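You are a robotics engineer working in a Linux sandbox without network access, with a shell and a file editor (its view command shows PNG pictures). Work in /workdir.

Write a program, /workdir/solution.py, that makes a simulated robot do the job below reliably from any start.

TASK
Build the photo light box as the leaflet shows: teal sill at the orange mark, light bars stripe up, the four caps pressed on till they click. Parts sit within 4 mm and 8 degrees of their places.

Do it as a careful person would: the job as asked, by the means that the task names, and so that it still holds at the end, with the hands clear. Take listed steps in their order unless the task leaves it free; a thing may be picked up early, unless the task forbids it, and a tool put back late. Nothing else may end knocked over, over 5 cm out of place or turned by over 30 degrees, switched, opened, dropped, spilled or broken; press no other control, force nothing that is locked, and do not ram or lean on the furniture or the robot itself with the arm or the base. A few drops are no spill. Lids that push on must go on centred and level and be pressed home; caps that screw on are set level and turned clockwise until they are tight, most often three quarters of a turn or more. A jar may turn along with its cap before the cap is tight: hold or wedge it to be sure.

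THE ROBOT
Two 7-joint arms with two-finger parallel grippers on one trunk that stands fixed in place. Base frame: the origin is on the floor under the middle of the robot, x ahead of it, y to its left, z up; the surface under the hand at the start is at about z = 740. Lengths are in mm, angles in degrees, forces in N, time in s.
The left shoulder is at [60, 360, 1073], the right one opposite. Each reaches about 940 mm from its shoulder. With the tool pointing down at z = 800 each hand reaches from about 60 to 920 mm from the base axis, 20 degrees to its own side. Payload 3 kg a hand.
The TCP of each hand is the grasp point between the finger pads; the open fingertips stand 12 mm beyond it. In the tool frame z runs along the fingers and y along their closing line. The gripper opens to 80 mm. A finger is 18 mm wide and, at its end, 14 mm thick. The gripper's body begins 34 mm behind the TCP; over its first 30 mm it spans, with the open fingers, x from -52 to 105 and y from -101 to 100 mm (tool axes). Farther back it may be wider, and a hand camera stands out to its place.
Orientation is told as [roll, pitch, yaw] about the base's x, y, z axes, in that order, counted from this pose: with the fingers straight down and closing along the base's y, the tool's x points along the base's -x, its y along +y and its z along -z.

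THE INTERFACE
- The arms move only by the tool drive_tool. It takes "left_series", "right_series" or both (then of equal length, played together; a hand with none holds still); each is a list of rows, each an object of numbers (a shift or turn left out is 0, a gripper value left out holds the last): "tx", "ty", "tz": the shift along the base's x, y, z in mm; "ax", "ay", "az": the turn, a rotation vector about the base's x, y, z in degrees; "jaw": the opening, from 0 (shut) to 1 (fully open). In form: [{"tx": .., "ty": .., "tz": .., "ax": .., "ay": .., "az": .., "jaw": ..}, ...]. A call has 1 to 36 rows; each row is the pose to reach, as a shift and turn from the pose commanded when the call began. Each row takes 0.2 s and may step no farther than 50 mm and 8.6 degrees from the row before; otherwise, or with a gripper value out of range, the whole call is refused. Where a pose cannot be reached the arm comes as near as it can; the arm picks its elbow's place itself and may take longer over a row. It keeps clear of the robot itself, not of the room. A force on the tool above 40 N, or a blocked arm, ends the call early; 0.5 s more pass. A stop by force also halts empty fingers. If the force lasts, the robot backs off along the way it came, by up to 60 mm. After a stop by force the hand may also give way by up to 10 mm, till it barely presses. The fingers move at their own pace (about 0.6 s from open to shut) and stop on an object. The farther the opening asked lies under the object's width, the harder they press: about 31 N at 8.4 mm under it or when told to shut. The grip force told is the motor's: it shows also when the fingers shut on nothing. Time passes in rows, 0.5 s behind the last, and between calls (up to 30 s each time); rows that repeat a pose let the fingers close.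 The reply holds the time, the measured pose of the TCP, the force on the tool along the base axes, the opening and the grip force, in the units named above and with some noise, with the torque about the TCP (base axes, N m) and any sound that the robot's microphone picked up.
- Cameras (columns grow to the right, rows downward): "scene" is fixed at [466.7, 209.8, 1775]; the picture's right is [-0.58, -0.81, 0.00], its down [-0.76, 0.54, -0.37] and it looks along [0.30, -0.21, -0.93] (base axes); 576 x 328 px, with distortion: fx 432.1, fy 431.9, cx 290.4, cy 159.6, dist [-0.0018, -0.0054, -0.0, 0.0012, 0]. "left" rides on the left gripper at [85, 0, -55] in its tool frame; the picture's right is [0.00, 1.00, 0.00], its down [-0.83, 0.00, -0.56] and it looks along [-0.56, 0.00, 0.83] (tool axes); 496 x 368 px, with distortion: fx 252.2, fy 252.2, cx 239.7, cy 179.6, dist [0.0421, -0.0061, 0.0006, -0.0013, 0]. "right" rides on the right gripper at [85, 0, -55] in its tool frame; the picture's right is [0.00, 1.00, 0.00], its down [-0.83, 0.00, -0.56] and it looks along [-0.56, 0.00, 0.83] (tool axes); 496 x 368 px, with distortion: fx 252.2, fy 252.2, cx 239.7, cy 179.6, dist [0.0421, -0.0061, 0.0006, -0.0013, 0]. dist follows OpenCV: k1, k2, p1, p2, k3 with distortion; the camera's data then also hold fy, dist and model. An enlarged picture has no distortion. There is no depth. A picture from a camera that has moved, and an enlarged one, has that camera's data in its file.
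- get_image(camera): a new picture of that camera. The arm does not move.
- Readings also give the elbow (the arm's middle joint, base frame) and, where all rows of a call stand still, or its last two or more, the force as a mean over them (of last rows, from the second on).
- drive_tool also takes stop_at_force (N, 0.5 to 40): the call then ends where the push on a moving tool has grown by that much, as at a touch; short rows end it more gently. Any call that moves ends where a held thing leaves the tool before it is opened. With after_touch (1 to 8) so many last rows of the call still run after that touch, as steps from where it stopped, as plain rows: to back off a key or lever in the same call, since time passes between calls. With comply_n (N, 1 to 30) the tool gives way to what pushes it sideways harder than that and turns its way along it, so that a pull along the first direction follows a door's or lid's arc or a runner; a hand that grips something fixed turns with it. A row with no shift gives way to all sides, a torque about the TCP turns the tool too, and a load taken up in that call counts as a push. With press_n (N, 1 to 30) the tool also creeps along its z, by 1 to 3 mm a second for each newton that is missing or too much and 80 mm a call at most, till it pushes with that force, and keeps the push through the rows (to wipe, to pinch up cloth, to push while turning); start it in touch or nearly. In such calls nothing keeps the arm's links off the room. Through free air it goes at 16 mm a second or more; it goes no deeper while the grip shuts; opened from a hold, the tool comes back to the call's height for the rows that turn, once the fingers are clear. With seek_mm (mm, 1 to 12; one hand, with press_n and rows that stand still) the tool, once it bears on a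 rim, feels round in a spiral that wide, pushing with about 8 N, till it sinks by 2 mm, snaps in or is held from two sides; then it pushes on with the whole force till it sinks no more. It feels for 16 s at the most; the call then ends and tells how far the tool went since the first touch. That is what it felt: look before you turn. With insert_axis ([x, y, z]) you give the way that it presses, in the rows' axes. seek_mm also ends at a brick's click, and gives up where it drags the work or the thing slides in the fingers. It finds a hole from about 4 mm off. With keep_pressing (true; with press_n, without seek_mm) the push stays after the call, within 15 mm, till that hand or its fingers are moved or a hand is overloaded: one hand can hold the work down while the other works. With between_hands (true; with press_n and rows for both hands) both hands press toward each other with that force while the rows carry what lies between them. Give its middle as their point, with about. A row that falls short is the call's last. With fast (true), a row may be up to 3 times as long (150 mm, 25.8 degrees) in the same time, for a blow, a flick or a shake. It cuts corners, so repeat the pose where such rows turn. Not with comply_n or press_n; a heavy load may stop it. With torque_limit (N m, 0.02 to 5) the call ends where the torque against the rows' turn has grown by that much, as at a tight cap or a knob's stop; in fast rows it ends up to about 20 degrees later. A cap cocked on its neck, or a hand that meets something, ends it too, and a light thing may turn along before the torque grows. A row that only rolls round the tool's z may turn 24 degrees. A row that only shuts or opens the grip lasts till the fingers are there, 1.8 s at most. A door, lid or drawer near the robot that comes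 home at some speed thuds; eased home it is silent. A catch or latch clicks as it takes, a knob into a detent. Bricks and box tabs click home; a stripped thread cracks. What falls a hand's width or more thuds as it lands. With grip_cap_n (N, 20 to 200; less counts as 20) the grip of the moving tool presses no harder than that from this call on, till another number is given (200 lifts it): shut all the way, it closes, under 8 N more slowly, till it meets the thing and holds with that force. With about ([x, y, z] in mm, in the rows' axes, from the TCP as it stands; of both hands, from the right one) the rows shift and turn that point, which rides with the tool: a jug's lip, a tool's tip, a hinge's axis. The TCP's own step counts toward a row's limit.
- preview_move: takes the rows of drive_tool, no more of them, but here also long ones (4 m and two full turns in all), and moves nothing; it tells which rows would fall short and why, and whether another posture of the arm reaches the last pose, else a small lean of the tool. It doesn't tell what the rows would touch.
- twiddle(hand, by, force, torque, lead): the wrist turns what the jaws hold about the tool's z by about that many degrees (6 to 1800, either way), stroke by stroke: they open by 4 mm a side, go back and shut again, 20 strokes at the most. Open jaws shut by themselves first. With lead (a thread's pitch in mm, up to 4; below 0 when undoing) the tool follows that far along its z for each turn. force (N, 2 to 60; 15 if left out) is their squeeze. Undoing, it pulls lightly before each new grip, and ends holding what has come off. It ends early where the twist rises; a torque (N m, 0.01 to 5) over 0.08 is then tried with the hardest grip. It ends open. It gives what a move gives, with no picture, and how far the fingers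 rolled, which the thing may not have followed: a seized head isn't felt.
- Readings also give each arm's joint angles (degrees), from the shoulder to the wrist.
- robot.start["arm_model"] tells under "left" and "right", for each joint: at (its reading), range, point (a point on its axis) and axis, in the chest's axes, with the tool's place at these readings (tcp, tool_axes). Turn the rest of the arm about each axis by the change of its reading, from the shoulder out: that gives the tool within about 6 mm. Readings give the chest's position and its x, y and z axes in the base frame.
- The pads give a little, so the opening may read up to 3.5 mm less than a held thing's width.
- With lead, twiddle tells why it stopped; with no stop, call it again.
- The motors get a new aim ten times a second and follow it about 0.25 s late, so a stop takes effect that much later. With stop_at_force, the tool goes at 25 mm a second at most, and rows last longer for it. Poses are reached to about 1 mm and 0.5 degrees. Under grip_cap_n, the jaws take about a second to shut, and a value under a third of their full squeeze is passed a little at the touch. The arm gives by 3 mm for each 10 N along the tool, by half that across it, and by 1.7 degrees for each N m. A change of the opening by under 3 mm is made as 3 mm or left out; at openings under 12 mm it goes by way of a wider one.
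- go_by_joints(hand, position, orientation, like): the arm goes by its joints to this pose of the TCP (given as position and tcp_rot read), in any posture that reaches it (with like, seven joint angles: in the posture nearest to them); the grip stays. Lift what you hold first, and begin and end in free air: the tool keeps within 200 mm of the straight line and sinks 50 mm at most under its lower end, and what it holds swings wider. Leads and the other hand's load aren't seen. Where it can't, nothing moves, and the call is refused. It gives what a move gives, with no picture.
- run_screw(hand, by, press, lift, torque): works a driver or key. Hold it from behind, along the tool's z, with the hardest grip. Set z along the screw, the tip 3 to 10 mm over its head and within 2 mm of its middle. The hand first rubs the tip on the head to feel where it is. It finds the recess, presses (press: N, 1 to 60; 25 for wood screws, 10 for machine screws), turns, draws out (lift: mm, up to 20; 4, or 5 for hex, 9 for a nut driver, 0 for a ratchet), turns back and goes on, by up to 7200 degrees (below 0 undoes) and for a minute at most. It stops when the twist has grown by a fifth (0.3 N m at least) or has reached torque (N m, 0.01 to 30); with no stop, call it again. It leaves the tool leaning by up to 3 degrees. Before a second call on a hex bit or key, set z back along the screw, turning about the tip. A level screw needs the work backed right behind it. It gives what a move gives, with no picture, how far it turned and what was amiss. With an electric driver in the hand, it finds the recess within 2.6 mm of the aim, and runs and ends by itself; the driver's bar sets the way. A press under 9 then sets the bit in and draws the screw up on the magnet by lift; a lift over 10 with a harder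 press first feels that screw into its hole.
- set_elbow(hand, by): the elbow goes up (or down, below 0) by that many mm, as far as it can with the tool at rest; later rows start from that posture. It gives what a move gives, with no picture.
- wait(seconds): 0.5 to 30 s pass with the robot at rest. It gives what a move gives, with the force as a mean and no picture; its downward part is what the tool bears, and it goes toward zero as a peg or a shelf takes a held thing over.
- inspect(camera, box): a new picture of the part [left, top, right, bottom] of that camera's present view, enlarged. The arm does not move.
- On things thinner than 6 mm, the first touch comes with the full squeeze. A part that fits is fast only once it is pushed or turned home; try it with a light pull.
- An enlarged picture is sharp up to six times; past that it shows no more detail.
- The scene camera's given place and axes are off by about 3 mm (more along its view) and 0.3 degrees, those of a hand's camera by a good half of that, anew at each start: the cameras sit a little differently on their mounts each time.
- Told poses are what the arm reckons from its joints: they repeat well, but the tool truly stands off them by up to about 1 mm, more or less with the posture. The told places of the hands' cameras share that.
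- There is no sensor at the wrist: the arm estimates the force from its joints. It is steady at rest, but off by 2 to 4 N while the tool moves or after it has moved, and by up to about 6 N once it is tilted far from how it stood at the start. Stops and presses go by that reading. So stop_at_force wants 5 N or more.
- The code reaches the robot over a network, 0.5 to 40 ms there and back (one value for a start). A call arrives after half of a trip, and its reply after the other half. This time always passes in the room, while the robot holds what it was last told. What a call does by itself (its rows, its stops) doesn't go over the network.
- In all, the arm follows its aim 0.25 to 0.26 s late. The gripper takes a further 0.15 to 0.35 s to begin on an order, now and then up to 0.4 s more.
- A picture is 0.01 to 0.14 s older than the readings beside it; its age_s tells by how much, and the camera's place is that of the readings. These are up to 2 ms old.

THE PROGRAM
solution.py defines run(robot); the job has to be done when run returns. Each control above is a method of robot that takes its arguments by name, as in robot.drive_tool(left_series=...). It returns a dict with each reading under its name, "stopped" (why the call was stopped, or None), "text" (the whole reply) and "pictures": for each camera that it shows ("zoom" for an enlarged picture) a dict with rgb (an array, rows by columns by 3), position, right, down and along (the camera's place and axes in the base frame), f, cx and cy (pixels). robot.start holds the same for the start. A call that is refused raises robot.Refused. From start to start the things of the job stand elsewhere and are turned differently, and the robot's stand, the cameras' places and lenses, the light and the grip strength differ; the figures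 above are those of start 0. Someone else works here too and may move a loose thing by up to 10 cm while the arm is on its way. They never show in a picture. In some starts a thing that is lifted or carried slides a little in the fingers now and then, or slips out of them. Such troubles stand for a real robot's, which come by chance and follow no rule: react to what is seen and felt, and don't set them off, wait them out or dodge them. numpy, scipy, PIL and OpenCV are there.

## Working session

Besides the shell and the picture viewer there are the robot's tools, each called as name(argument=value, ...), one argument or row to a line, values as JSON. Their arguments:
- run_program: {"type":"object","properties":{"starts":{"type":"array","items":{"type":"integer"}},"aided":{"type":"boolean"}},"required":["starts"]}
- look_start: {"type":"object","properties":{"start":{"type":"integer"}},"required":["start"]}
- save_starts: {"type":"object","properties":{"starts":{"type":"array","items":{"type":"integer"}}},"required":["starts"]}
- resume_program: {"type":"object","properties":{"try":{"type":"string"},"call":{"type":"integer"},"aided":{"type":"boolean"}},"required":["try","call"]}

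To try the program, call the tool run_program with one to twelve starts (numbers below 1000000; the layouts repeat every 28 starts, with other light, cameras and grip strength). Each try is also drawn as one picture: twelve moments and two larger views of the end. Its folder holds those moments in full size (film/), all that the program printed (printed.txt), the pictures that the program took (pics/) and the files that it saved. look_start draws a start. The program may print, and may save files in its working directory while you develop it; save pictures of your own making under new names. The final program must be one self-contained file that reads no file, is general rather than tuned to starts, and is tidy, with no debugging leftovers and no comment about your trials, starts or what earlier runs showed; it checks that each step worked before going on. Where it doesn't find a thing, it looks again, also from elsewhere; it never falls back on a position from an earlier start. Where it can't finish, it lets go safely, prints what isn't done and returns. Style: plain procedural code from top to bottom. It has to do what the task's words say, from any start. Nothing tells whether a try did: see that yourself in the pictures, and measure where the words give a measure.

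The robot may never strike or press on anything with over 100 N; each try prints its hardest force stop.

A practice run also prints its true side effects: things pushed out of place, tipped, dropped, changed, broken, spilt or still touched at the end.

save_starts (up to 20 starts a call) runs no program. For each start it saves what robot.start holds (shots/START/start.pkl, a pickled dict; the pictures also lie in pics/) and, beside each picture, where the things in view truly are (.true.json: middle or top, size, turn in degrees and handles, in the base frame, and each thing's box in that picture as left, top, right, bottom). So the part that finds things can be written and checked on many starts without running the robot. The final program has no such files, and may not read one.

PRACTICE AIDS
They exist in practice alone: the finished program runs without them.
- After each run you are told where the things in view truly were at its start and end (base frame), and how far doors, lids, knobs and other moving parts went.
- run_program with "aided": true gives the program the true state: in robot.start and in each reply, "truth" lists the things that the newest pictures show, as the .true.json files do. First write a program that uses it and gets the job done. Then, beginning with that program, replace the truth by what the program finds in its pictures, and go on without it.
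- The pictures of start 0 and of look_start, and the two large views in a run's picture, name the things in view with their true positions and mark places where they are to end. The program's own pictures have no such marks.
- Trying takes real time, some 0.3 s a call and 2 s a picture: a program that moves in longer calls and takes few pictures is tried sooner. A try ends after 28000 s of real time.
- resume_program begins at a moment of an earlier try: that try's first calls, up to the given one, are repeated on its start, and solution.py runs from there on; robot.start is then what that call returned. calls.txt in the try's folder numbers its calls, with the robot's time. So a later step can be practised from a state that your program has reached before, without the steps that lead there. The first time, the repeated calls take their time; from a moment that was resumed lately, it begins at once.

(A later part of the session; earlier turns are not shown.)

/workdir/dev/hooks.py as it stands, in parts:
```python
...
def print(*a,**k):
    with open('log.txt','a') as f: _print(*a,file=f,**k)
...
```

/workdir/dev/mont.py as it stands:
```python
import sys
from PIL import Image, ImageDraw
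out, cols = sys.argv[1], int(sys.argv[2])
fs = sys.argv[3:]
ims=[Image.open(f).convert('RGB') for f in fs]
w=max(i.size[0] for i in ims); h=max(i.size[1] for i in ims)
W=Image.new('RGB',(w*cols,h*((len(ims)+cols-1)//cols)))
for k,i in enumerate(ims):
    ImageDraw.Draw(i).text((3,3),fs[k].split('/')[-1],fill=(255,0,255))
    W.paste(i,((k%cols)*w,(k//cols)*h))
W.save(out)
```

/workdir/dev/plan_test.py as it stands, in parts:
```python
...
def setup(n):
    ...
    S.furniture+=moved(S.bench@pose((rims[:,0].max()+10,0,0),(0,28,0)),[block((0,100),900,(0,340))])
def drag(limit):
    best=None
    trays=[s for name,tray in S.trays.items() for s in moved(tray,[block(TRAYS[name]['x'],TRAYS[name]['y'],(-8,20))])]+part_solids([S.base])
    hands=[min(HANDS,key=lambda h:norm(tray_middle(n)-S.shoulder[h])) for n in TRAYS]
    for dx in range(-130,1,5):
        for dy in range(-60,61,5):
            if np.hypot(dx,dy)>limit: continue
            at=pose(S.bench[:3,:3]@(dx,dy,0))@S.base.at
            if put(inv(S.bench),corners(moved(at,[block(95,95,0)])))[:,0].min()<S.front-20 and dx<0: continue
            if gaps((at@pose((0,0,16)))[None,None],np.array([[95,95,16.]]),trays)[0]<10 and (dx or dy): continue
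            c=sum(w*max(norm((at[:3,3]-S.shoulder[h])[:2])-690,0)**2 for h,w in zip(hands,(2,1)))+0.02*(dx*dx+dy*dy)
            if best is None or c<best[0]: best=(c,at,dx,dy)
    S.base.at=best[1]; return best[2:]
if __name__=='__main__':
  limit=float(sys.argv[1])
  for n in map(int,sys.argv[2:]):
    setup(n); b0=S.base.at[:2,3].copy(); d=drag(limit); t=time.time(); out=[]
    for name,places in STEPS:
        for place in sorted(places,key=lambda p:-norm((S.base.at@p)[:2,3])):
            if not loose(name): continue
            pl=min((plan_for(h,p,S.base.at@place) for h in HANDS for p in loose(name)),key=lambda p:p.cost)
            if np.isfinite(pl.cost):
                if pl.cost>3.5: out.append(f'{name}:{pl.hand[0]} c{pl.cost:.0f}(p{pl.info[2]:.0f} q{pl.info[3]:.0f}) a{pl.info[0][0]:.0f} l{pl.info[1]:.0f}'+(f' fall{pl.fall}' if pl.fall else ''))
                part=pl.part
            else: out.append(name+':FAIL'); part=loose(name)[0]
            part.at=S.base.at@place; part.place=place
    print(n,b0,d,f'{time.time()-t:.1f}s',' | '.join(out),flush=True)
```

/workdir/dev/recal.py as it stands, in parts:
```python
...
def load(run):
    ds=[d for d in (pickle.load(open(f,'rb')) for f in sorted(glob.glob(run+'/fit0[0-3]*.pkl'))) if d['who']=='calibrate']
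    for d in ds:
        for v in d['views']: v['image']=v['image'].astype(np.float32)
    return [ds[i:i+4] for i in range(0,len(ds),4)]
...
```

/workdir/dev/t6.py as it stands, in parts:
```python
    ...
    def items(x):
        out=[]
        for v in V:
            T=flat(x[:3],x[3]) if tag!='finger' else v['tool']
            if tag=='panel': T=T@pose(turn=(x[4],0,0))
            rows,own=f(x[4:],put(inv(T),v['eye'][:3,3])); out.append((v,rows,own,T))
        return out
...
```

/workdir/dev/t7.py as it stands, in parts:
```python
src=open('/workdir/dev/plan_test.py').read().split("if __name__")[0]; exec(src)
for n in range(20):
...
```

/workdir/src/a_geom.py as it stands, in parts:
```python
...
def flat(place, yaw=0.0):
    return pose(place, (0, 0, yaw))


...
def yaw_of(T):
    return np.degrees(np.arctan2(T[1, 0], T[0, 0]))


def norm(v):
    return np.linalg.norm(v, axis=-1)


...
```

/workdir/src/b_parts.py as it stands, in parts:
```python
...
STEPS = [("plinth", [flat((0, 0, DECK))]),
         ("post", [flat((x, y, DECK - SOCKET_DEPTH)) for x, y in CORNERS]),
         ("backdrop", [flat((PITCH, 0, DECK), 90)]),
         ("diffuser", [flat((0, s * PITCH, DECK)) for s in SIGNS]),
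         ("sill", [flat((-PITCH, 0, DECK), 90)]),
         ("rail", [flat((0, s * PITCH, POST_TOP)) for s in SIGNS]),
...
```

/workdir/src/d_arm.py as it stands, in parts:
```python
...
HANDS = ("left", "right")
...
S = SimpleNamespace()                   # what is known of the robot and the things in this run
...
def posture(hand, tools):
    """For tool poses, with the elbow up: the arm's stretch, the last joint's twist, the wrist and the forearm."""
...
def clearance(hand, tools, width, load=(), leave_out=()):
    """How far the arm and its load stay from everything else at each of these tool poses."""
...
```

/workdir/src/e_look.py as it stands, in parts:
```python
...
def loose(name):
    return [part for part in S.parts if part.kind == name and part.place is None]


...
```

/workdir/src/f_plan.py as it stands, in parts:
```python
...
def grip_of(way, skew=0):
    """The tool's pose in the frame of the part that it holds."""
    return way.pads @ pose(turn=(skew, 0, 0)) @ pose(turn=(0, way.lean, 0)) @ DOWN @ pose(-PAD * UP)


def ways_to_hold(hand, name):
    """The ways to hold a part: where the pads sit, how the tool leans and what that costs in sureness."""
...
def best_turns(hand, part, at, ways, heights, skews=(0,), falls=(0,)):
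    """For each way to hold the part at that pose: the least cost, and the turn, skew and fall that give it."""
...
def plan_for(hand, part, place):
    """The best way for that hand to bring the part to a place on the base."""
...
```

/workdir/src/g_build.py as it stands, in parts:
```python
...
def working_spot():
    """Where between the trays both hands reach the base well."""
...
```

View /workdir/m0.png

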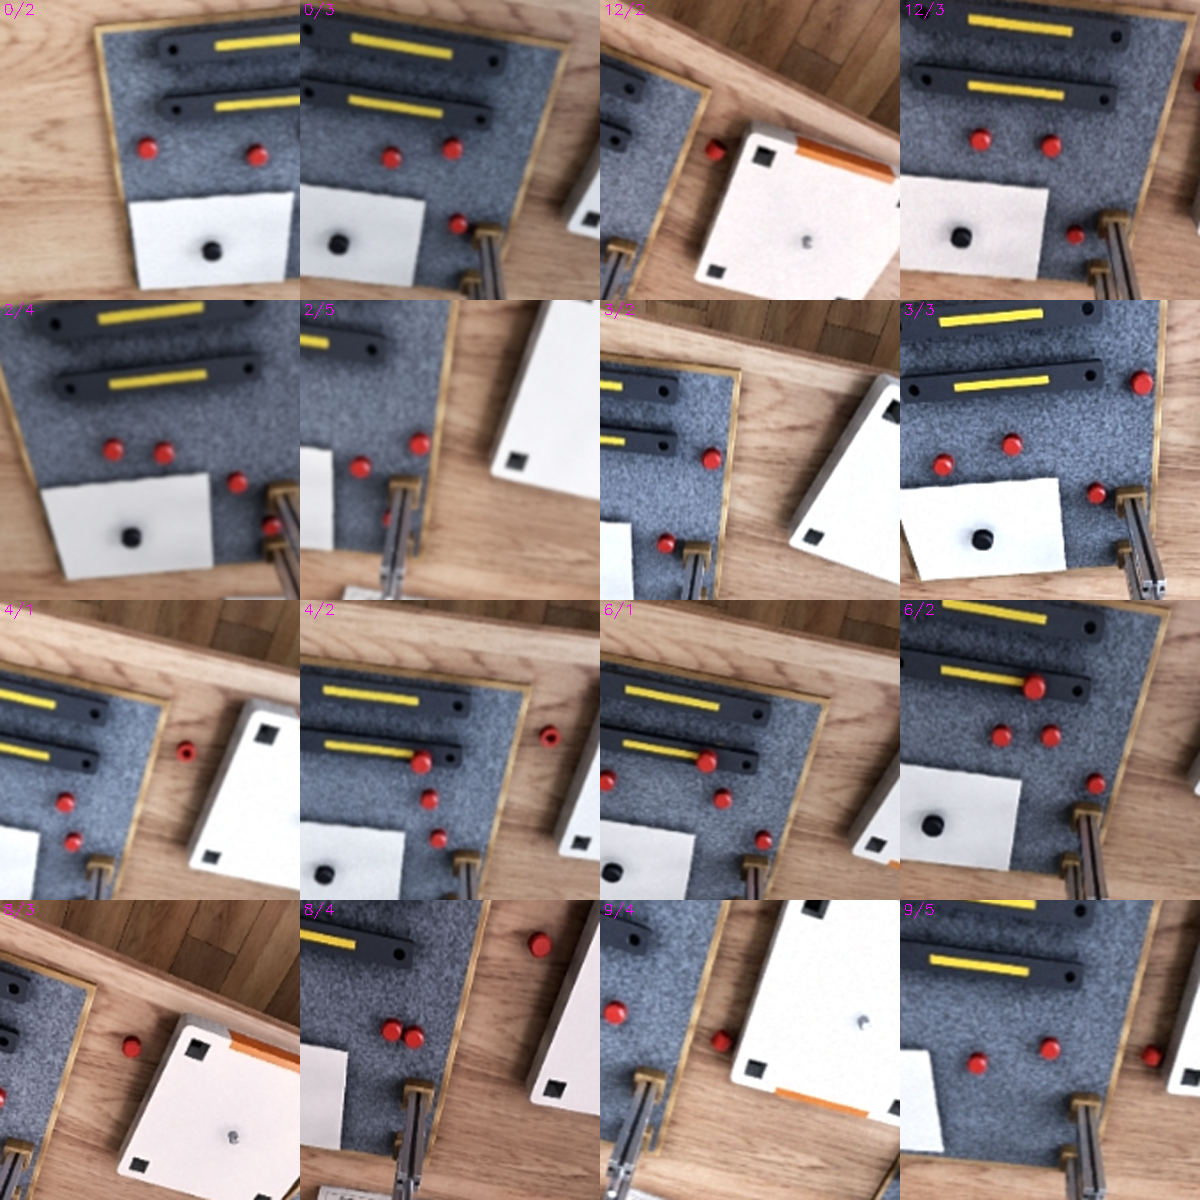

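View /workdir/m1.png

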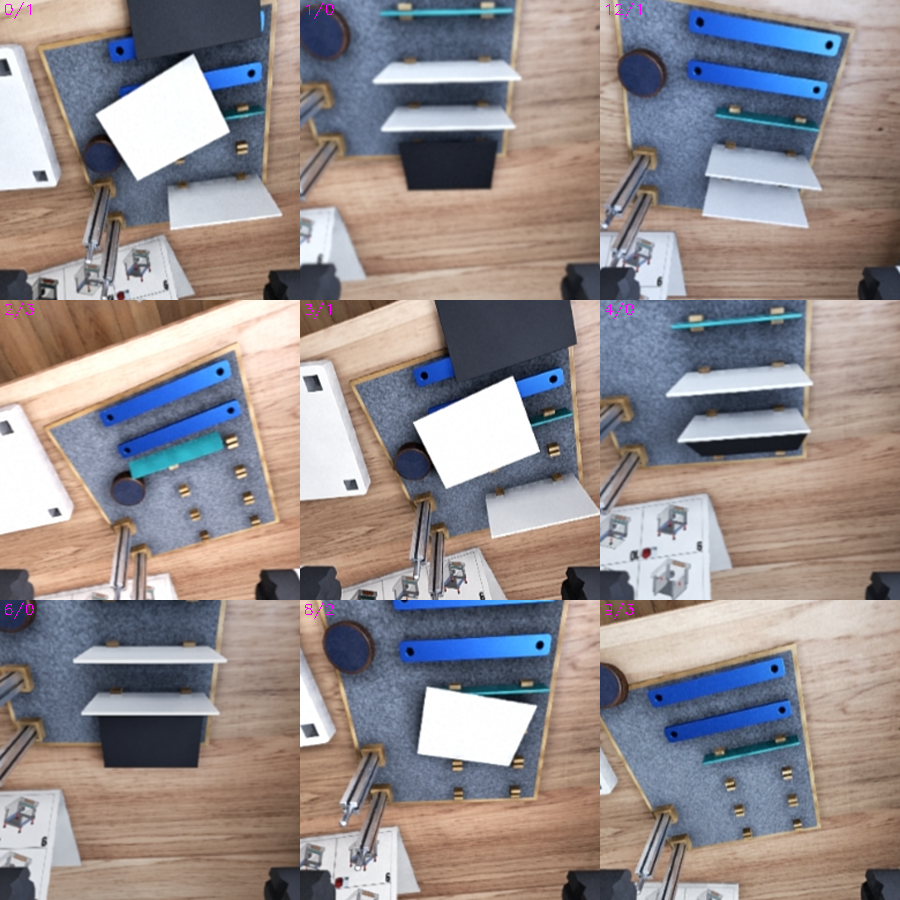

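```bash
cd /workdir && for s in 1 4 0 12 13 15; do echo "== $s"; sed -n '/PLAN roof/,$p' runs/014_start$s/log.txt | cut -c1-150 | grep -v "fit.* measure sup" | head -24; done; python3 dev/errs.py roof runs/014_start{1,4,0,12,13,15}; python3 - <<'EOF'
import json
for t in json.load(open('/workdir/shots/0/pics/000_scene.true.json'))['things']:
    if t['name'] in('diffuser roof','corner cap','side rail','show plinth'): print(t)
EOF
```

```text
== 1
PLAN roof right 0.1 0 [ 0.  0. 20.] 0 0
  fit185 measure_in_hand sup 0.67 at [ 783.31 -409.89  778.33] d [ 0.07 -0.02 -0.24] [ 0.14 -0.33 -0.09]
  fit186 measure_in_hand sup 0.67 at [ 783.28 -409.87  778.32] d [ 0.07 -0.05 -0.25] [ 0.15 -0.41 -0.09]
  fit187 measure_in_hand sup 0.59 at [635.39 -33.52 919.92] d [-0.03 -0.06 -0.01] [ 0.03 -0.13 -0.01]
  fit188 measure_in_hand sup 0.59 at [635.38 -33.49 919.93] d [-0.02 -0.1  -0.01] [ 0.04 -0.17 -0.01]
   aligned [-84.31  -0.23  18.99  83.69   0.15  19.18] [ 0.05 -0.06  0.13]
  STOP 563 stopped in row 15 (right hand): the force on the tool changed by as much as was asked
   lowered [-84.83  -0.06   5.09  83.17   0.32   5.28] [-0.2, 0.0, 0.3]
  STOP 564 stopped in row 9 (right hand): the force on the tool changed by as much as was asked
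   lowered [-84.75   0.41   4.95  83.25   0.79   5.42] [-0.2, -1.6, 0.9]
TROUBLE the roof did not go in
  fit189 measure_in_hand sup 0.39 at [635.96 -33.73 921.57] d [ 0.05 -0.01  0.25] [-0.15  0.09 -0.47]
  fit190 measure_in_hand sup 0.59 at [637.7  -34.12 921.42] d [-0.26  0.07  0.07] [ 0.14  4.19 -0.63]
   aligned [-83.85  -1.39  19.25  84.15  -1.12  19.05] [-0.17  0.07  0.09]
  STOP 579 stopped in row 17 (right hand): the force on the tool changed by as much as was asked
   lowered [-83.9   -0.27   0.46  84.1   -0.25   0.84] [-0.5, -0.6, 1.9]
== checkpoint roof call 583 t 832.0
== 4
PLAN roof right 0.1 0 [ 0.  0. 20.] 0 0
  fit185 measure_in_hand sup 0.55 at [ 811.11 -405.14  777.04] d [ 0.36  0.02 -0.06] [ 0.01 -0.27 -0.09]
  fit186 measure_in_hand sup 0.68 at [ 810.7  -405.1   777.06] d [ 0.76 -0.02 -0.04] [ 0.04 -0.28  0.04]
  fit187 measure_in_hand sup 0.59 at [654.34 -62.25 921.35] d [-0.17  0.   -0.01] [-0.01 -0.01 -0.1 ]
  fit188 measure_in_hand sup 0.63 at [654.24 -62.2  921.35] d [-0.07 -0.06 -0.01] [ 0.03 -0.04  0.02]
   aligned [-83.77   0.17  18.62  84.22  -0.04  19.3 ] [-0.02 -0.23 -0.07]
  STOP 551 stopped in row 13 (right hand): the force on the tool changed by as much as was asked
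   lowered [-83.77   0.6    5.11  84.23   0.39   5.2 ] [0.6, 0.1, -0.3]
  STOP 552 stopped in row 9 (right hand): the force on the tool changed by as much as was asked
   lowered [-83.83   1.09   5.26  84.17   0.89   5.06] [1.1, -0.4, 0.5]
TROUBLE the roof did not go in
  fit189 measure_in_hand sup 0.32 at [653.91 -62.13 920.29] d [0.11 0.02 0.23] [0.01 0.12 0.61]
  fit190 measure_in_hand sup 0.61 at [655.61 -62.21 920.08] d [-0.19  0.03  0.02] [-0.    4.07  0.43]
   aligned [-84.01   0.5   19.23  83.99   0.05  18.7 ] [ 0.35  0.18 -0.15]
  STOP 566 stopped in row 12 (right hand): the force on the tool changed by as much as was asked
   lowered [-84.02   0.83   5.43  83.98   0.09   4.9 ] [0.4, 1.3, 2.0]
   lowered [-84.3    1.16   5.28  83.7    0.73   5.05] [0.0, 0.9, 12.7]
TROUBLE the roof did not go in
  fit191 measure_in_hand sup 0.43 at [654.11 -61.6  920.79] d [ 0.   -0.06  0.22] [-0.18  0.15  0.13]
  fit192 measure_in_hand sup 0.71 at [655.56 -61.8  920.66] d [-0.18  0.02  0.08] [-0.01  3.74  0.07]
   aligned [-84.28  -0.32  18.32  83.72  -0.42  19.2 ] [ 0.09 -0.3  -0.03]
   lowered [-84.99   0.35  -0.09  83.01   0.18   0.21] [-0.3, -0.9, 5.4]
== checkpoint roof call 586 t 819.0
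== 0
PLAN roof right 0.1 0 [ 0.  0. 20.] 0 0
  fit185 measure_in_hand sup 0.75 at [ 811.54 -355.34  777.63] d [ 0.12 -0.17  0.18] [-0.32 -0.29  0.07]
  fit186 measure_in_hand sup 0.76 at [ 811.51 -355.28  777.68] d [ 0.1  -0.24  0.22] [-0.3  -0.36  0.05]
  fit187 measure_in_hand sup 0.68 at [668.17 -19.56 920.94] d [-0.03 -0.08  0.01] [ 0.04 -0.09  0.02]
  fit188 measure_in_hand sup 0.69 at [668.16 -19.51 920.96] d [-0.05 -0.14  0.03] [ 0.06 -0.13  0.  ]
   aligned [-83.66   0.41  19.5   84.34  -0.26  19.57] [ 0.   -0.02 -0.23]
   lowered [-84.1    0.65   0.1   83.9   -0.02   0.17] [-2.9, 0.3, 5.0]
== checkpoint roof call 560 t 793.2
== 12
PLAN roof right 0.0 0 [ 0.  0. 20.] 0 0
  fit194 measure_in_hand sup 0.60 at [ 808.15 -319.45  777.94] d [ 0.32 -0.02 -0.01] [-0.04 -0.22 -0.39]
  fit195 measure_in_hand sup 0.67 at [ 807.82 -319.46  777.98] d [ 0.63 -0.06  0.03] [ 0.02 -0.27 -0.1 ]
  fit196 measure_in_hand sup 0.53 at [653.77  -0.52 920.81] d [-0.22  0.01  0.06] [ 0.04 -0.15  0.27]
  fit197 measure_in_hand sup 0.53 at [653.79  -0.54 920.83] d [-0.26  0.04  0.08] [ 0.03 -0.2   0.3 ]
   aligned [-83.77   0.01  18.68  84.23   0.19  18.99] [-0.21 -0.11  0.06]
   lowered [-84.03   0.64   0.42  83.96   0.82   0.44] [-2.3, -2.1, 5.9]
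== checkpoint roof call 550 t 825.0
== 13
PLAN roof right 0.1 0 [ 0.  0. 20.] 0 0
  fit195 measure_in_hand sup 0.68 at [ 793.67 -422.37  778.57] d [0.45 0.01 0.04] [ 0.21 -0.35  0.02]
  fit196 measure_in_hand sup 0.68 at [ 793.6  -422.39  778.62] d [0.49 0.02 0.1 ] [ 0.21 -0.45  0.03]
  fit197 measure_in_hand sup 0.62 at [644.25 -79.36 921.12] d [-0.01 -0.01  0.05] [ 0.   -0.11 -0.05]
  fit198 measure_in_hand sup 0.62 at [644.23 -79.36 921.14] d [-0.01 -0.    0.07] [ 0.   -0.14 -0.04]
   aligned [-83.73  -0.11  18.66  84.26   0.2   18.4 ] [0.12 0.09 0.1 ]
   lowered [-83.99  -0.2   -0.08  84.01   0.1   -0.05] [-0.9, -1.7, 2.9]
== checkpoint roof call 560 t 814.7
== 15
PLAN roof right 0.0 0 [ 0.  0. 20.] 0 0
  fit185 measure_in_hand sup 0.68 at [ 810.67 -405.99  777.71] d [ 0.34 -0.01  0.21] [ 0.18 -0.27 -0.01]
  fit186 measure_in_hand sup 0.69 at [ 810.57 -406.01  777.76] d [0.41 0.01 0.26] [ 0.19 -0.37  0.01]
  fit187 measure_in_hand sup 0.65 at [660.72 -62.37 920.59] d [-0.51  0.02  0.07] [-0.02 -0.2   0.02]
  fit188 measure_in_hand sup 0.66 at [660.75 -62.38 920.59] d [-0.55  0.04  0.08] [-0.02 -0.23  0.04]
   aligned [-83.54  -0.02  18.76  84.46   0.14  18.66] [-0.    0.03  0.05]
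   lowered [-83.96   0.29   0.31  84.04   0.74   0.51] [-0.4, -0.9, 5.7]
== checkpoint roof call 560 t 827.7
4_start1 183 roof _  err(tool) [ 1.4  0.1 -0.2]  true in tool  tilt 0.0 0.0
4_start1 184 roof _  err(tool) [0.8 0.6 0.1]  true in tool  tilt 0.0 0.1
4_start1 185 roof _in_hand  err(tool) [ 1.7  0.1 -0.3]  true in tool [-1.1 -0.1 10.9] tilt 0.0 0.1
4_start1 186 roof _in_hand  err(tool) [ 1.7  0.1 -0.3]  true in tool [-1.1 -0.1 10.9] tilt 0.0 0.1
4_start1 187 roof _in_hand  err(tool) [1.7 0.3 0.1]  true in tool [-1.1 -0.2 10.5] tilt 0.0 0.2
4_start1 188 roof _in_hand  err(tool) [1.7 0.3 0.1]  true in tool [-1.1 -0.2 10.5] tilt 0.0 0.2
4_start1 189 roof _in_hand  err(tool) [ 2.2  0.  -0.6]  true in tool [-1.5  0.1 10.9] tilt 5.0 0.5
4_start1 190 roof _in_hand  err(tool) [ 1.3 -0.1 -0.4]  true in tool [-1.5  0.1 10.9] tilt 5.0 4.6
4_start1 191 roof _  err(tool) [ 0.4 -0.2 -0.2]  true in tool  tilt 0.0 0.2
4_start4 183 roof _  err(tool) [ 0.9 -0.6  0.5]  true in tool  tilt 0.0 0.1
4_start4 184 roof _  err(tool) [ 0.9 -0.5  0.6]  true in tool  tilt 0.0 0.1
4_start4 185 roof _in_hand  err(tool) [ 0.9 -0.1 -0. ]  true in tool [-0.4  0.1 10.5] tilt 0.0 0.1
4_start4 186 roof _in_hand  err(tool) [ 1.3 -0.1 -0.1]  true in tool [-0.4  0.1 10.5] tilt 0.0 0.1
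4_start4 187 roof _in_hand  err(tool) [ 0.7 -0.2  0.6]  true in tool [0.  0.2 9.8] tilt 0.0 0.4
4_start4 188 roof _in_hand  err(tool) [ 0.8 -0.2  0.6]  true in tool [0.  0.2 9.8] tilt 0.0 0.4
4_start4 189 roof _in_hand  err(tool) [ 1.1 -0.2  0.7]  true in tool [-0.3  0.2  9.5] tilt 4.0 0.3
4_start4 190 roof _in_hand  err(tool) [ 0.3 -0.2  1. ]  true in tool [-0.3  0.2  9.5] tilt 4.0 4.2
4_start4 191 roof _in_hand  err(tool) [1.  0.3 0.3]  true in tool [-0.9 -0.2 10. ] tilt 4.0 0.5
4_start4 192 roof _in_hand  err(tool) [0.3 0.2 0.4]  true in tool [-0.9 -0.2 10. ] tilt 4.0 3.9
4_start4 193 roof _  err(tool) [ 0.5 -0.2  0.3]  true in tool  tilt 0.0 0.1
4_start0 183 roof _  err(tool) [ 0.9  0.2 -0. ]  true in tool  tilt 0.0 0.1
4_start0 184 roof _  err(tool) [ 1.  -0.1 -0.2]  true in tool  tilt 0.0 0.1
4_start0 185 roof _in_hand  err(tool) [ 0.6 -0.1  0.4]  true in tool [-0.4  0.3 10.5] tilt 0.0 0.1
4_start0 186 roof _in_hand  err(tool) [0.6 0.  0.3]  true in tool [-0.4  0.3 10.5] tilt 0.0 0.1
4_start0 187 roof _in_hand  err(tool) [0.7 0.7 0. ]  true in tool [-0.5 -0.4 10.8] tilt 0.0 0.4
4_start0 188 roof _in_hand  err(tool) [0.7 0.8 0. ]  true in tool [-0.5 -0.4 10.8] tilt 0.0 0.4
4_start0 189 roof _  err(tool) [ 0.5 -0.   0. ]  true in tool  tilt 0.0 0.0
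_start12 192 roof _  err(tool) [ 0.5 -0.3  0. ]  true in tool  tilt 0.0 0.1
_start12 193 roof _  err(tool) [ 0.4 -0.1  0. ]  true in tool  tilt 0.0 0.1
_start12 194 roof _in_hand  err(tool) [ 0.9 -0.4  0. ]  true in tool [-0.3  0.4  9.9] tilt 0.0 0.3
_start12 195 roof _in_hand  err(tool) [ 1.3 -0.3  0. ]  true in tool [-0.3  0.4  9.9] tilt 0.0 0.3
_start12 196 roof _in_hand  err(tool) [ 0.3 -0.4  0.2]  true in tool [0.1 0.4 9.7] tilt 0.0 0.3
_start12 197 roof _in_hand  err(tool) [ 0.3 -0.5  0.2]  true in tool [0.1 0.4 9.7] tilt 0.0 0.3
_start12 198 roof _  err(tool) [-0.5 -0.9  0.2]  true in tool  tilt 0.0 0.0
_start13 193 roof _  err(tool) [ 0.6  0.  -0.3]  true in tool  tilt 0.0 0.3
_start13 194 roof _  err(tool) [ 1.   0.  -0.4]  true in tool  tilt 0.0 0.4
_start13 195 roof _in_hand  err(tool) [ 0.4  0.6 -0.6]  true in tool [-0.1 -0.7 11.3] tilt 0.0 0.4
_start13 196 roof _in_hand  err(tool) [ 0.4  0.6 -0.6]  true in tool [-0.1 -0.7 11.3] tilt 0.0 0.3
_start13 197 roof _in_hand  err(tool) [ 0.9  0.5 -0.1]  true in tool [-0.6 -0.6 10.8] tilt 0.0 0.4
_start13 198 roof _in_hand  err(tool) [ 0.9  0.5 -0.2]  true in tool [-0.6 -0.6 10.8] tilt 0.0 0.4
_start13 199 roof _  err(tool) [ 0.1  0.5 -0.5]  true in tool  tilt 0.0 0.2
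_start15 183 roof _  err(tool) [ 0.6 -0.7  0.3]  true in tool  tilt 0.0 0.2
_start15 184 roof _  err(tool) [ 0.3 -0.8  0. ]  true in tool  tilt 0.0 0.1
_start15 185 roof _in_hand  err(tool) [1.4 0.  0.3]  true in tool [-0.8 -0.   9.6] tilt 0.0 0.3
_start15 186 roof _in_hand  err(tool) [ 1.5 -0.   0.2]  true in tool [-0.8 -0.   9.6] tilt 0.0 0.2
_start15 187 roof _in_hand  err(tool) [ 0.3 -0.2  0.4]  true in tool [-0.2  0.2  9.4] tilt 0.0 0.4
_start15 188 roof _in_hand  err(tool) [ 0.3 -0.3  0.4]  true in tool [-0.2  0.2  9.4] tilt 0.0 0.4
_start15 189 roof _  err(tool) [-0.4 -0.6  0.2]  true in tool  tilt 0.0 0.1
{'name': 'show plinth', 'centre': [743.0, 143.0, 759.0], 'size': [54.0, 54.0, 22.0], 'yaw': 163.0, 'tilt': 0, 'foot_top_z': [748.0, 770.0], 'box': [234, 200, 257, 225]}
{'name': 'side rail', 'centre': [669.0, 277.0, 760.0], 'size': [174.0, 22.0, 8.0], 'yaw': -92.0, 'tilt': 0, 'foot_top_z': [756.0, 764.0], 'box': [178, 246, 248, 296]}
{'name': 'side rail', 'centre': [617.0, 279.0, 760.0], 'size': [174.0, 22.0, 8.0], 'yaw': -92.0, 'tilt': 0, 'foot_top_z': [756.0, 764.0], 'box': [215, 265, 260, 295]}
{'name': 'diffuser roof', 'centre': [812.0, -355.0, 761.0], 'size': [168.0, 124.0, 26.0], 'yaw': -90.0, 'tilt': 0, 'foot_top_z': [748.0, 774.0], 'box': [348, 58, 421, 121]}
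{'name': 'corner cap', 'centre': [772.0, -233.0, 755.0], 'size': [18.0, 18.0, 14.0], 'yaw': -12.0, 'tilt': 0, 'foot_top_z': [748.0, 762.0], 'box': [356, 119, 364, 127]}
```

```bash
cd /workdir && python3 dev/mont.py m.png 2 runs/014_start1/fit183.jpg runs/014_start1/fit184.jpg runs/014_start1/fit187.jpg runs/014_start1/fit191.jpg
```

```text
(no output)
```

View /workdir/m.png

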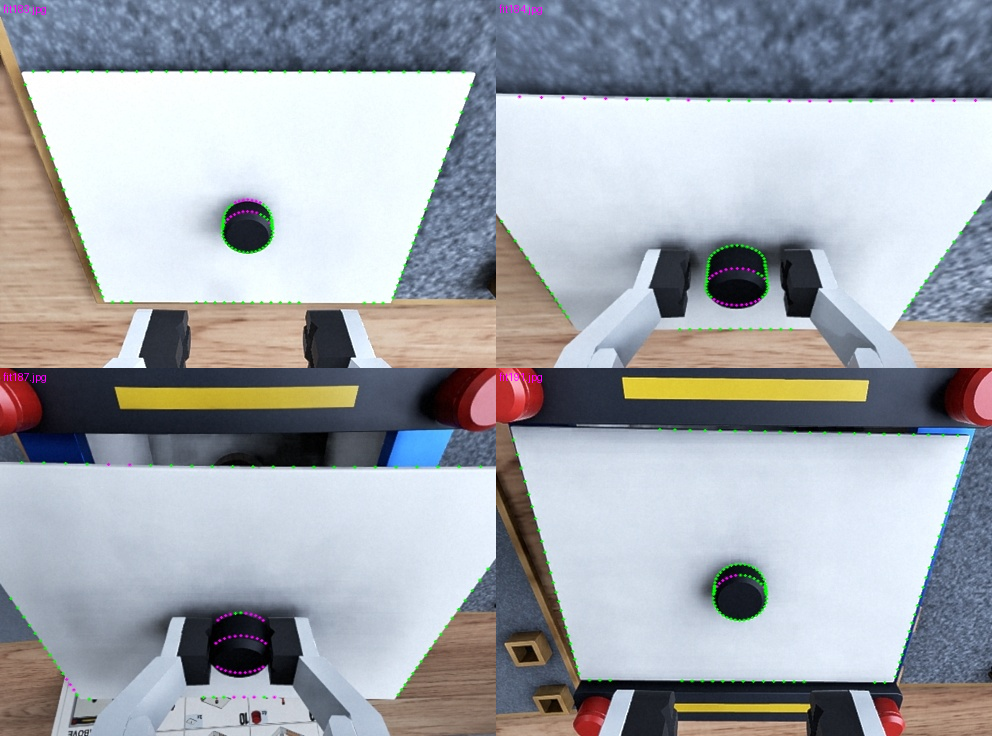

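```bash
cd /workdir && python3 - <<'EOF'
s=open('dev/plan_test.py').read()
s=s[:s.index('def drag')]+'''
if __name__=='__main__':
  for n in map(int,sys.argv[1:]):
    setup(n); b0=S.base.at[:3,3].copy(); S.hands=[h for h in HANDS if norm((S.base.at[:3,3]-S.shoulder[h])[:2])<900]
    S.base.at=working_spot(); t=time.time(); out=[]
    for name,places in STEPS:
        for place in sorted(places,key=lambda p:-norm((S.base.at@p)[:2,3])):
            if not loose(name): continue
            pl=min((plan_for(h,p,place) for h in S.hands for p in loose(name)),key=lambda p:p.cost)
            if np.isfinite(pl.cost):
                if pl.cost>4.5 and name!='sill' or pl.cost>15: out.append(f'{name}:{pl.hand[0]} c{pl.cost:.0f} a{pl.way.pads[0,3]:.0f} l{pl.way.lean} s{pl.skew}'+(f' fall{pl.fall}' if pl.fall else ''))
                part=pl.part
            else: out.append(name+':FAIL'); part=loose(name)[0]
            part.at=S.base.at@place; part.place=place
    print(n,b0[:2],(S.base.at[:3,3]-b0)[:2],round(yaw_of(S.base.at)),''.join(h[0] for h in S.hands),' | '.join(out),flush=True)
'''
open('dev/plan_test.py','w').write(s)
EOF
(python3 dev/plan_test.py 0 1 2 3 4 5 6 7 8 9 > /tmp/a.txt & python3 dev/plan_test.py 10 11 12 13 14 15 16 17 18 19 > /tmp/b.txt; wait; cat /tmp/a.txt /tmp/b.txt)
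```

```text
0 [710. -37.] [-44.6  20.8] -8 lr backdrop:l c5 a0 l-10 s8 | cap:r c7 a0 l-10 s0
1 [746. -94.] [-116.4   62.2] -3 lr cap:r c6 a0 l0 s0
2 [696. -91.] [-56.   10.6] -2 lr cap:r c6 a0 l0 s0
3 [700. -91.] [-66.5  26.6] -9 lr cap:r c6 a0 l0 s0
4 [709. -96.] [-58.7  37.1] 1 lr plinth:l c5 a0 l-10 s0 | cap:r c6 a0 l0 s0
5 [649. 391.] [0. 0.] 50 l cap:l c6 a0 l0 s0 | roof:FAIL
6 [745. -36.] [-49.1  36.3] 172 lr backdrop:l c16 a0 l0 s16 | sill:l c15 a-30 l20 s0 fall25 | cap:r c9 a0 l-20 s0
7 [764. -91.] [-127.9   37.9] -2 lr cap:r c6 a0 l0 s0
8 [757. -50.] [-63.8  46.7] 5 lr backdrop:l c18 a-30 l0 s-16 | cap:r c6 a0 l0 s0
9 [758. -90.] [-120.1    9. ] 178 lr plinth:FAIL | sill:l c15 a-30 l10 s0 fall30 | cap:r c6 a0 l0 s0
10 [690.  20.] [-40.5 -18.9] -4 lr plinth:FAIL | cap:r c7 a0 l-10 s0
11 [ 753. -151.] [-102.5   59.5] -2 lr plinth:FAIL | backdrop:l c7 a-30 l-10 s8 | cap:r c6 a0 l0 s0
12 [749.  10.] [-100.6  -10.6] 3 lr cap:r c6 a0 l0 s0
13 [689. -89.] [-50.2   9.1] -7 lr plinth:r c5 a0 l-20 s0 | cap:r c6 a0 l0 s0
14 [717. -42.] [-69.3  41.2] 8 lr cap:r c6 a0 l0 s0
15 [714. -84.] [-59.1  22.6] 7 lr plinth:r c5 a0 l-10 s0 | cap:r c6 a0 l0 s0
16 [ 744. -142.] [-97.1  51. ] -10 lr backdrop:l c8 a-30 l-10 s8 | cap:r c6 a0 l0 s0
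17 [672. -95.] [-15.2  19.9] -171 lr plinth:FAIL | sill:l c15 a-30 l0 s0 fall30 | cap:r c6 a0 l0 s0
18 [740.   8.] [-65.4   7.2] 3 lr backdrop:l c9 a-15 l0 s12 | cap:r c6 a0 l0 s0
19 [707. -42.] [-45.  15.] -5 lr cap:r c7 a0 l-10 s0
```

```bash
cd /workdir && cat > /tmp/t.py <<'EOF'
import sys; sys.argv=['x']
exec(open('/workdir/dev/plan_test.py').read().split("if __name__")[0])
setup(5); S.hands=['left']
for p in S.parts: print(p.kind,p.at[:3,3],round(yaw_of(p.at)),[round(norm((p.at[:3,3]-S.shoulder[h])[:2])) for h in HANDS])
part=loose('roof')[0]
S.parts=[part,S.base]
ways=ways_to_hold('left','roof')
c,_=best_turns('left',part,part.at,ways,(0,30,60)); q,_=best_turns('left',part,S.base.at@STEPS[-1][1][0],ways,(0,20,40))
for w,a,b in zip(ways,c,q): print(w.lean,round(yaw_of(w.pads)),round(w.cost,1),round(a,1),round(b,1),end=' | ')
EOF
python3 /tmp/t.py; for n in $(seq 0 19); do python3 -c "
import json;print($n,[t['name'][:6] for t in json.load(open('shots/$n/pics/000_scene.true.json'))['things']].__len__(),end='; ')"; done; python3 dev/mont.py m.png 4 $(for n in $(seq 0 19); do echo shots/$n/pics/000_scene.png; done); python3 -c "
from PIL import Image; i=Image.open('m.png'); i.resize((i.size[0]*2//3,i.size[1]*2//3)).save('m.png')"
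```

```text
rail [330. 527. 756.] 129 [318, 927]
rail [370.4 559.7 756. ] 129 [369, 971]
sill [394.8 606.5 748. ] 129 [416, 1023]
diffuser [433.7 638.  748. ] 129 [466, 1066]
diffuser [476.4 672.6 748. ] 129 [521, 1114]
backdrop [519.2 707.2 748. ] 129 [576, 1162]
post [569.5 533.1 748. ] 129 [538, 1028]
post [623.9 577.2 748. ] 129 [604, 1094]
bar [737.  99. 756.] 130 [726, 818]
bar [776.8 132.4 756. ] 130 [752, 870]
post [810.6 306.9 748. ] 130 [753, 1004]
post [864.2 351.9 748. ] 130 [804, 1074]
base [649. 391. 740.] 50 [590, 955]
plinth [500. 494. 748.] -51 [460, 961]
roof [932. 205. 748.] -50 [886, 1039]
cap [798. 246. 748.] -46 [747, 955]
0 0 0.0 inf 0.1 | 0 30 0.0 inf 0.0 | 0 60 0.0 inf 0.0 | 0 90 0.0 inf 0.1 | 0 120 0.0 inf 0.2 | 0 150 0.0 inf 0.1 | -10 0 0.7 inf 0.1 | -10 30 0.7 inf 0.0 | -10 60 0.7 inf 0.0 | -10 90 0.7 inf 0.1 | -10 120 0.7 inf 0.2 | -10 150 0.7 inf 0.2 | 10 0 0.7 inf 0.1 | 10 30 0.7 inf 0.0 | 10 60 0.7 inf 0.0 | 10 90 0.7 inf 0.1 | 10 120 0.7 inf 0.1 | 10 150 0.7 inf 0.1 | -20 0 2.8 inf 0.1 | -20 30 2.8 inf 0.1 | -20 60 2.8 inf 0.1 | -20 90 2.8 inf 0.1 | -20 120 2.8 inf 0.2 | -20 150 2.8 inf 0.2 | 20 0 2.8 inf 0.1 | 20 30 2.8 inf 0.0 | 20 60 2.8 inf 0.0 | 20 90 2.8 inf 0.1 | 20 120 2.8 inf 0.1 | 20 150 2.8 inf 0.1 | -30 0 6.2 inf 0.2 | -30 30 6.2 inf 0.0 | -30 60 6.2 inf 0.1 | -30 90 6.2 inf 0.2 | -30 120 6.2 inf 0.3 | -30 150 6.2 inf 0.2 | 30 0 6.2 inf 0.1 | 30 30 6.2 inf 0.0 | 30 60 6.2 inf 0.0 | 30 90 6.2 inf 0.1 | 30 120 6.2 inf 0.1 | 30 150 6.2 inf 0.1 | -40 0 11.1 inf 0.2 | -40 30 11.1 inf 0.1 | -40 60 11.1 inf 0.2 | -40 90 11.1 inf 0.3 | -40 120 11.1 inf 0.3 | -40 150 11.1 inf 0.2 | 40 0 11.1 inf 0.1 | 40 30 11.1 inf 0.0 | 40 60 11.1 inf 0.0 | 40 90 11.1 inf 0.1 | 40 120 11.1 inf 0.1 | 40 150 11.1 inf 0.1 | 0 16; 1 16; 2 16; 3 16; 4 16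; 5 16; 6 16; 7 16; 8 16; 9 16; 10 16; 11 16; 12 16; 13 16; 14 16; 15 16; 16 16; 17 16; 18 16; 19 16; 
```

View /workdir/m.png

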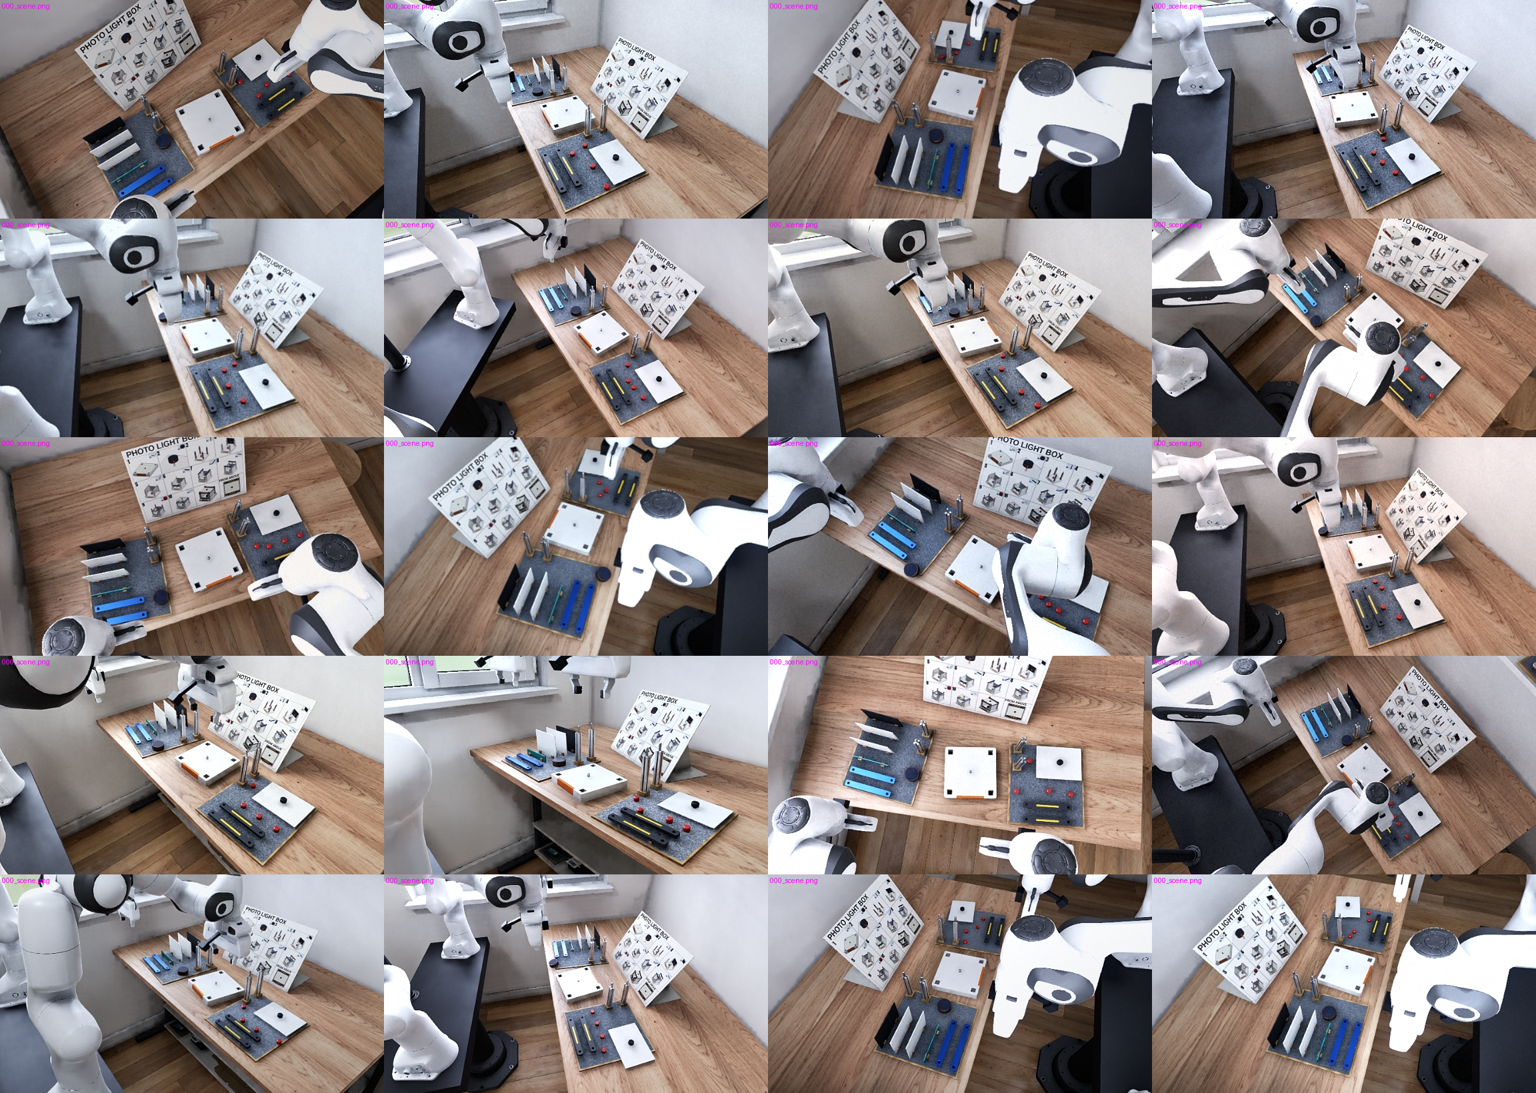

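```bash
cd /workdir && cat > /tmp/t.py <<'EOF'
import sys; sys.argv=['x']
exec(open('/workdir/dev/plan_test.py').read().split("if __name__")[0])
setup(5); S.hands=['left']
part=loose('roof')[0]
S.parts=[part,S.base]
print(S.shoulder)
for lean in (0,-20,20,-30,30,-40,40,-50,50):
  for yaw in range(0,360,30):
    w=SimpleNamespace(pads=flat((0,0,24),yaw),lean=lean); T=(part.at@grip_of(w))[None]
    sp,tw,_,_=posture('left',T); 
    if sp[0]<735: print(lean,yaw,sp.round(),tw.round(),clearance('left',T,36,leave_out=[part]).round())
EOF
python3 /tmp/t.py; grep -n "def posture" -A18 src/d_arm.py | head -5; python3 - <<'EOF'
import pickle
st=pickle.load(open('/workdir/shots/5/start.pkl','rb'))
m=st['arm_model']['left']
for k,v in m.items(): print(k,v)
EOF
```

```text
{'left': array([  59.9,  359.9, 1073. ]), 'right': array([  59.9, -360.1, 1073. ])}
-30 30 [724.] [29.] [11.]
-30 60 [727.] [77.] [11.]
30 210 [724.] [-151.] [11.]
30 240 [727.] [-103.] [11.]
-40 0 [730.] [-24.] [1.]
-40 30 [712.] [19.] [1.]
-40 60 [716.] [89.] [1.]
40 180 [730.] [156.] [4.]
40 210 [712.] [-161.] [11.]
40 240 [716.] [-91.] [11.]
-50 0 [723.] [-37.] [-9.]
-50 30 [708.] [28.] [-18.]
-50 60 [709.] [95.] [-18.]
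50 180 [723.] [143.] [1.]
50 210 [708.] [-152.] [6.]
50 240 [709.] [-85.] [11.]
45:def posture(hand, tools):
46-    """For tool poses, with the elbow up: the arm's stretch, the last joint's twist, the wrist and the forearm."""
47-    z = tools[:, :3, 2]
48-    hub = tools[:, :3, 3] - 207 * z - S.shoulder[hand]
49-    forearm = unit(hub)
at [-31.09, -27.74, 1.15, 150.26, 0.6, 57.47, -30.43]
range [[-164.0, 164.0], [-99.0, 99.0], [-164.0, 164.0], [6.0, 174.0], [-164.0, 164.0], [-33.0, 179.0], [-209.0, 119.0]]
point [[60.0, 360.0, 0.0], [60.0, 360.0, 0.0], [-66.0, 284.0, 279.7], [-2.6, 320.3, 318.1], [315.3, 505.9, 181.2], [315.3, 505.9, 181.2], [391.2, 550.5, 74.2]]
axis [[0.0, 0.0, -1.0], [-0.5164, 0.8563, 0.0], [0.3986, 0.2404, -0.8851], [-0.5012, 0.8653, 0.0093], [-0.7271, -0.4269, 0.5376], [-0.5061, 0.8625, 0.0005], [0.0001, -0.0004, 1.0]]
slides [False, False, False, False, False, False, False]
tcp [391.2, 550.6, -25.8]
tool_axes [[-1.0, 0.0004, 0.0001], [0.0004, 1.0, 0.0004], [-0.0001, 0.0004, -1.0]]
```

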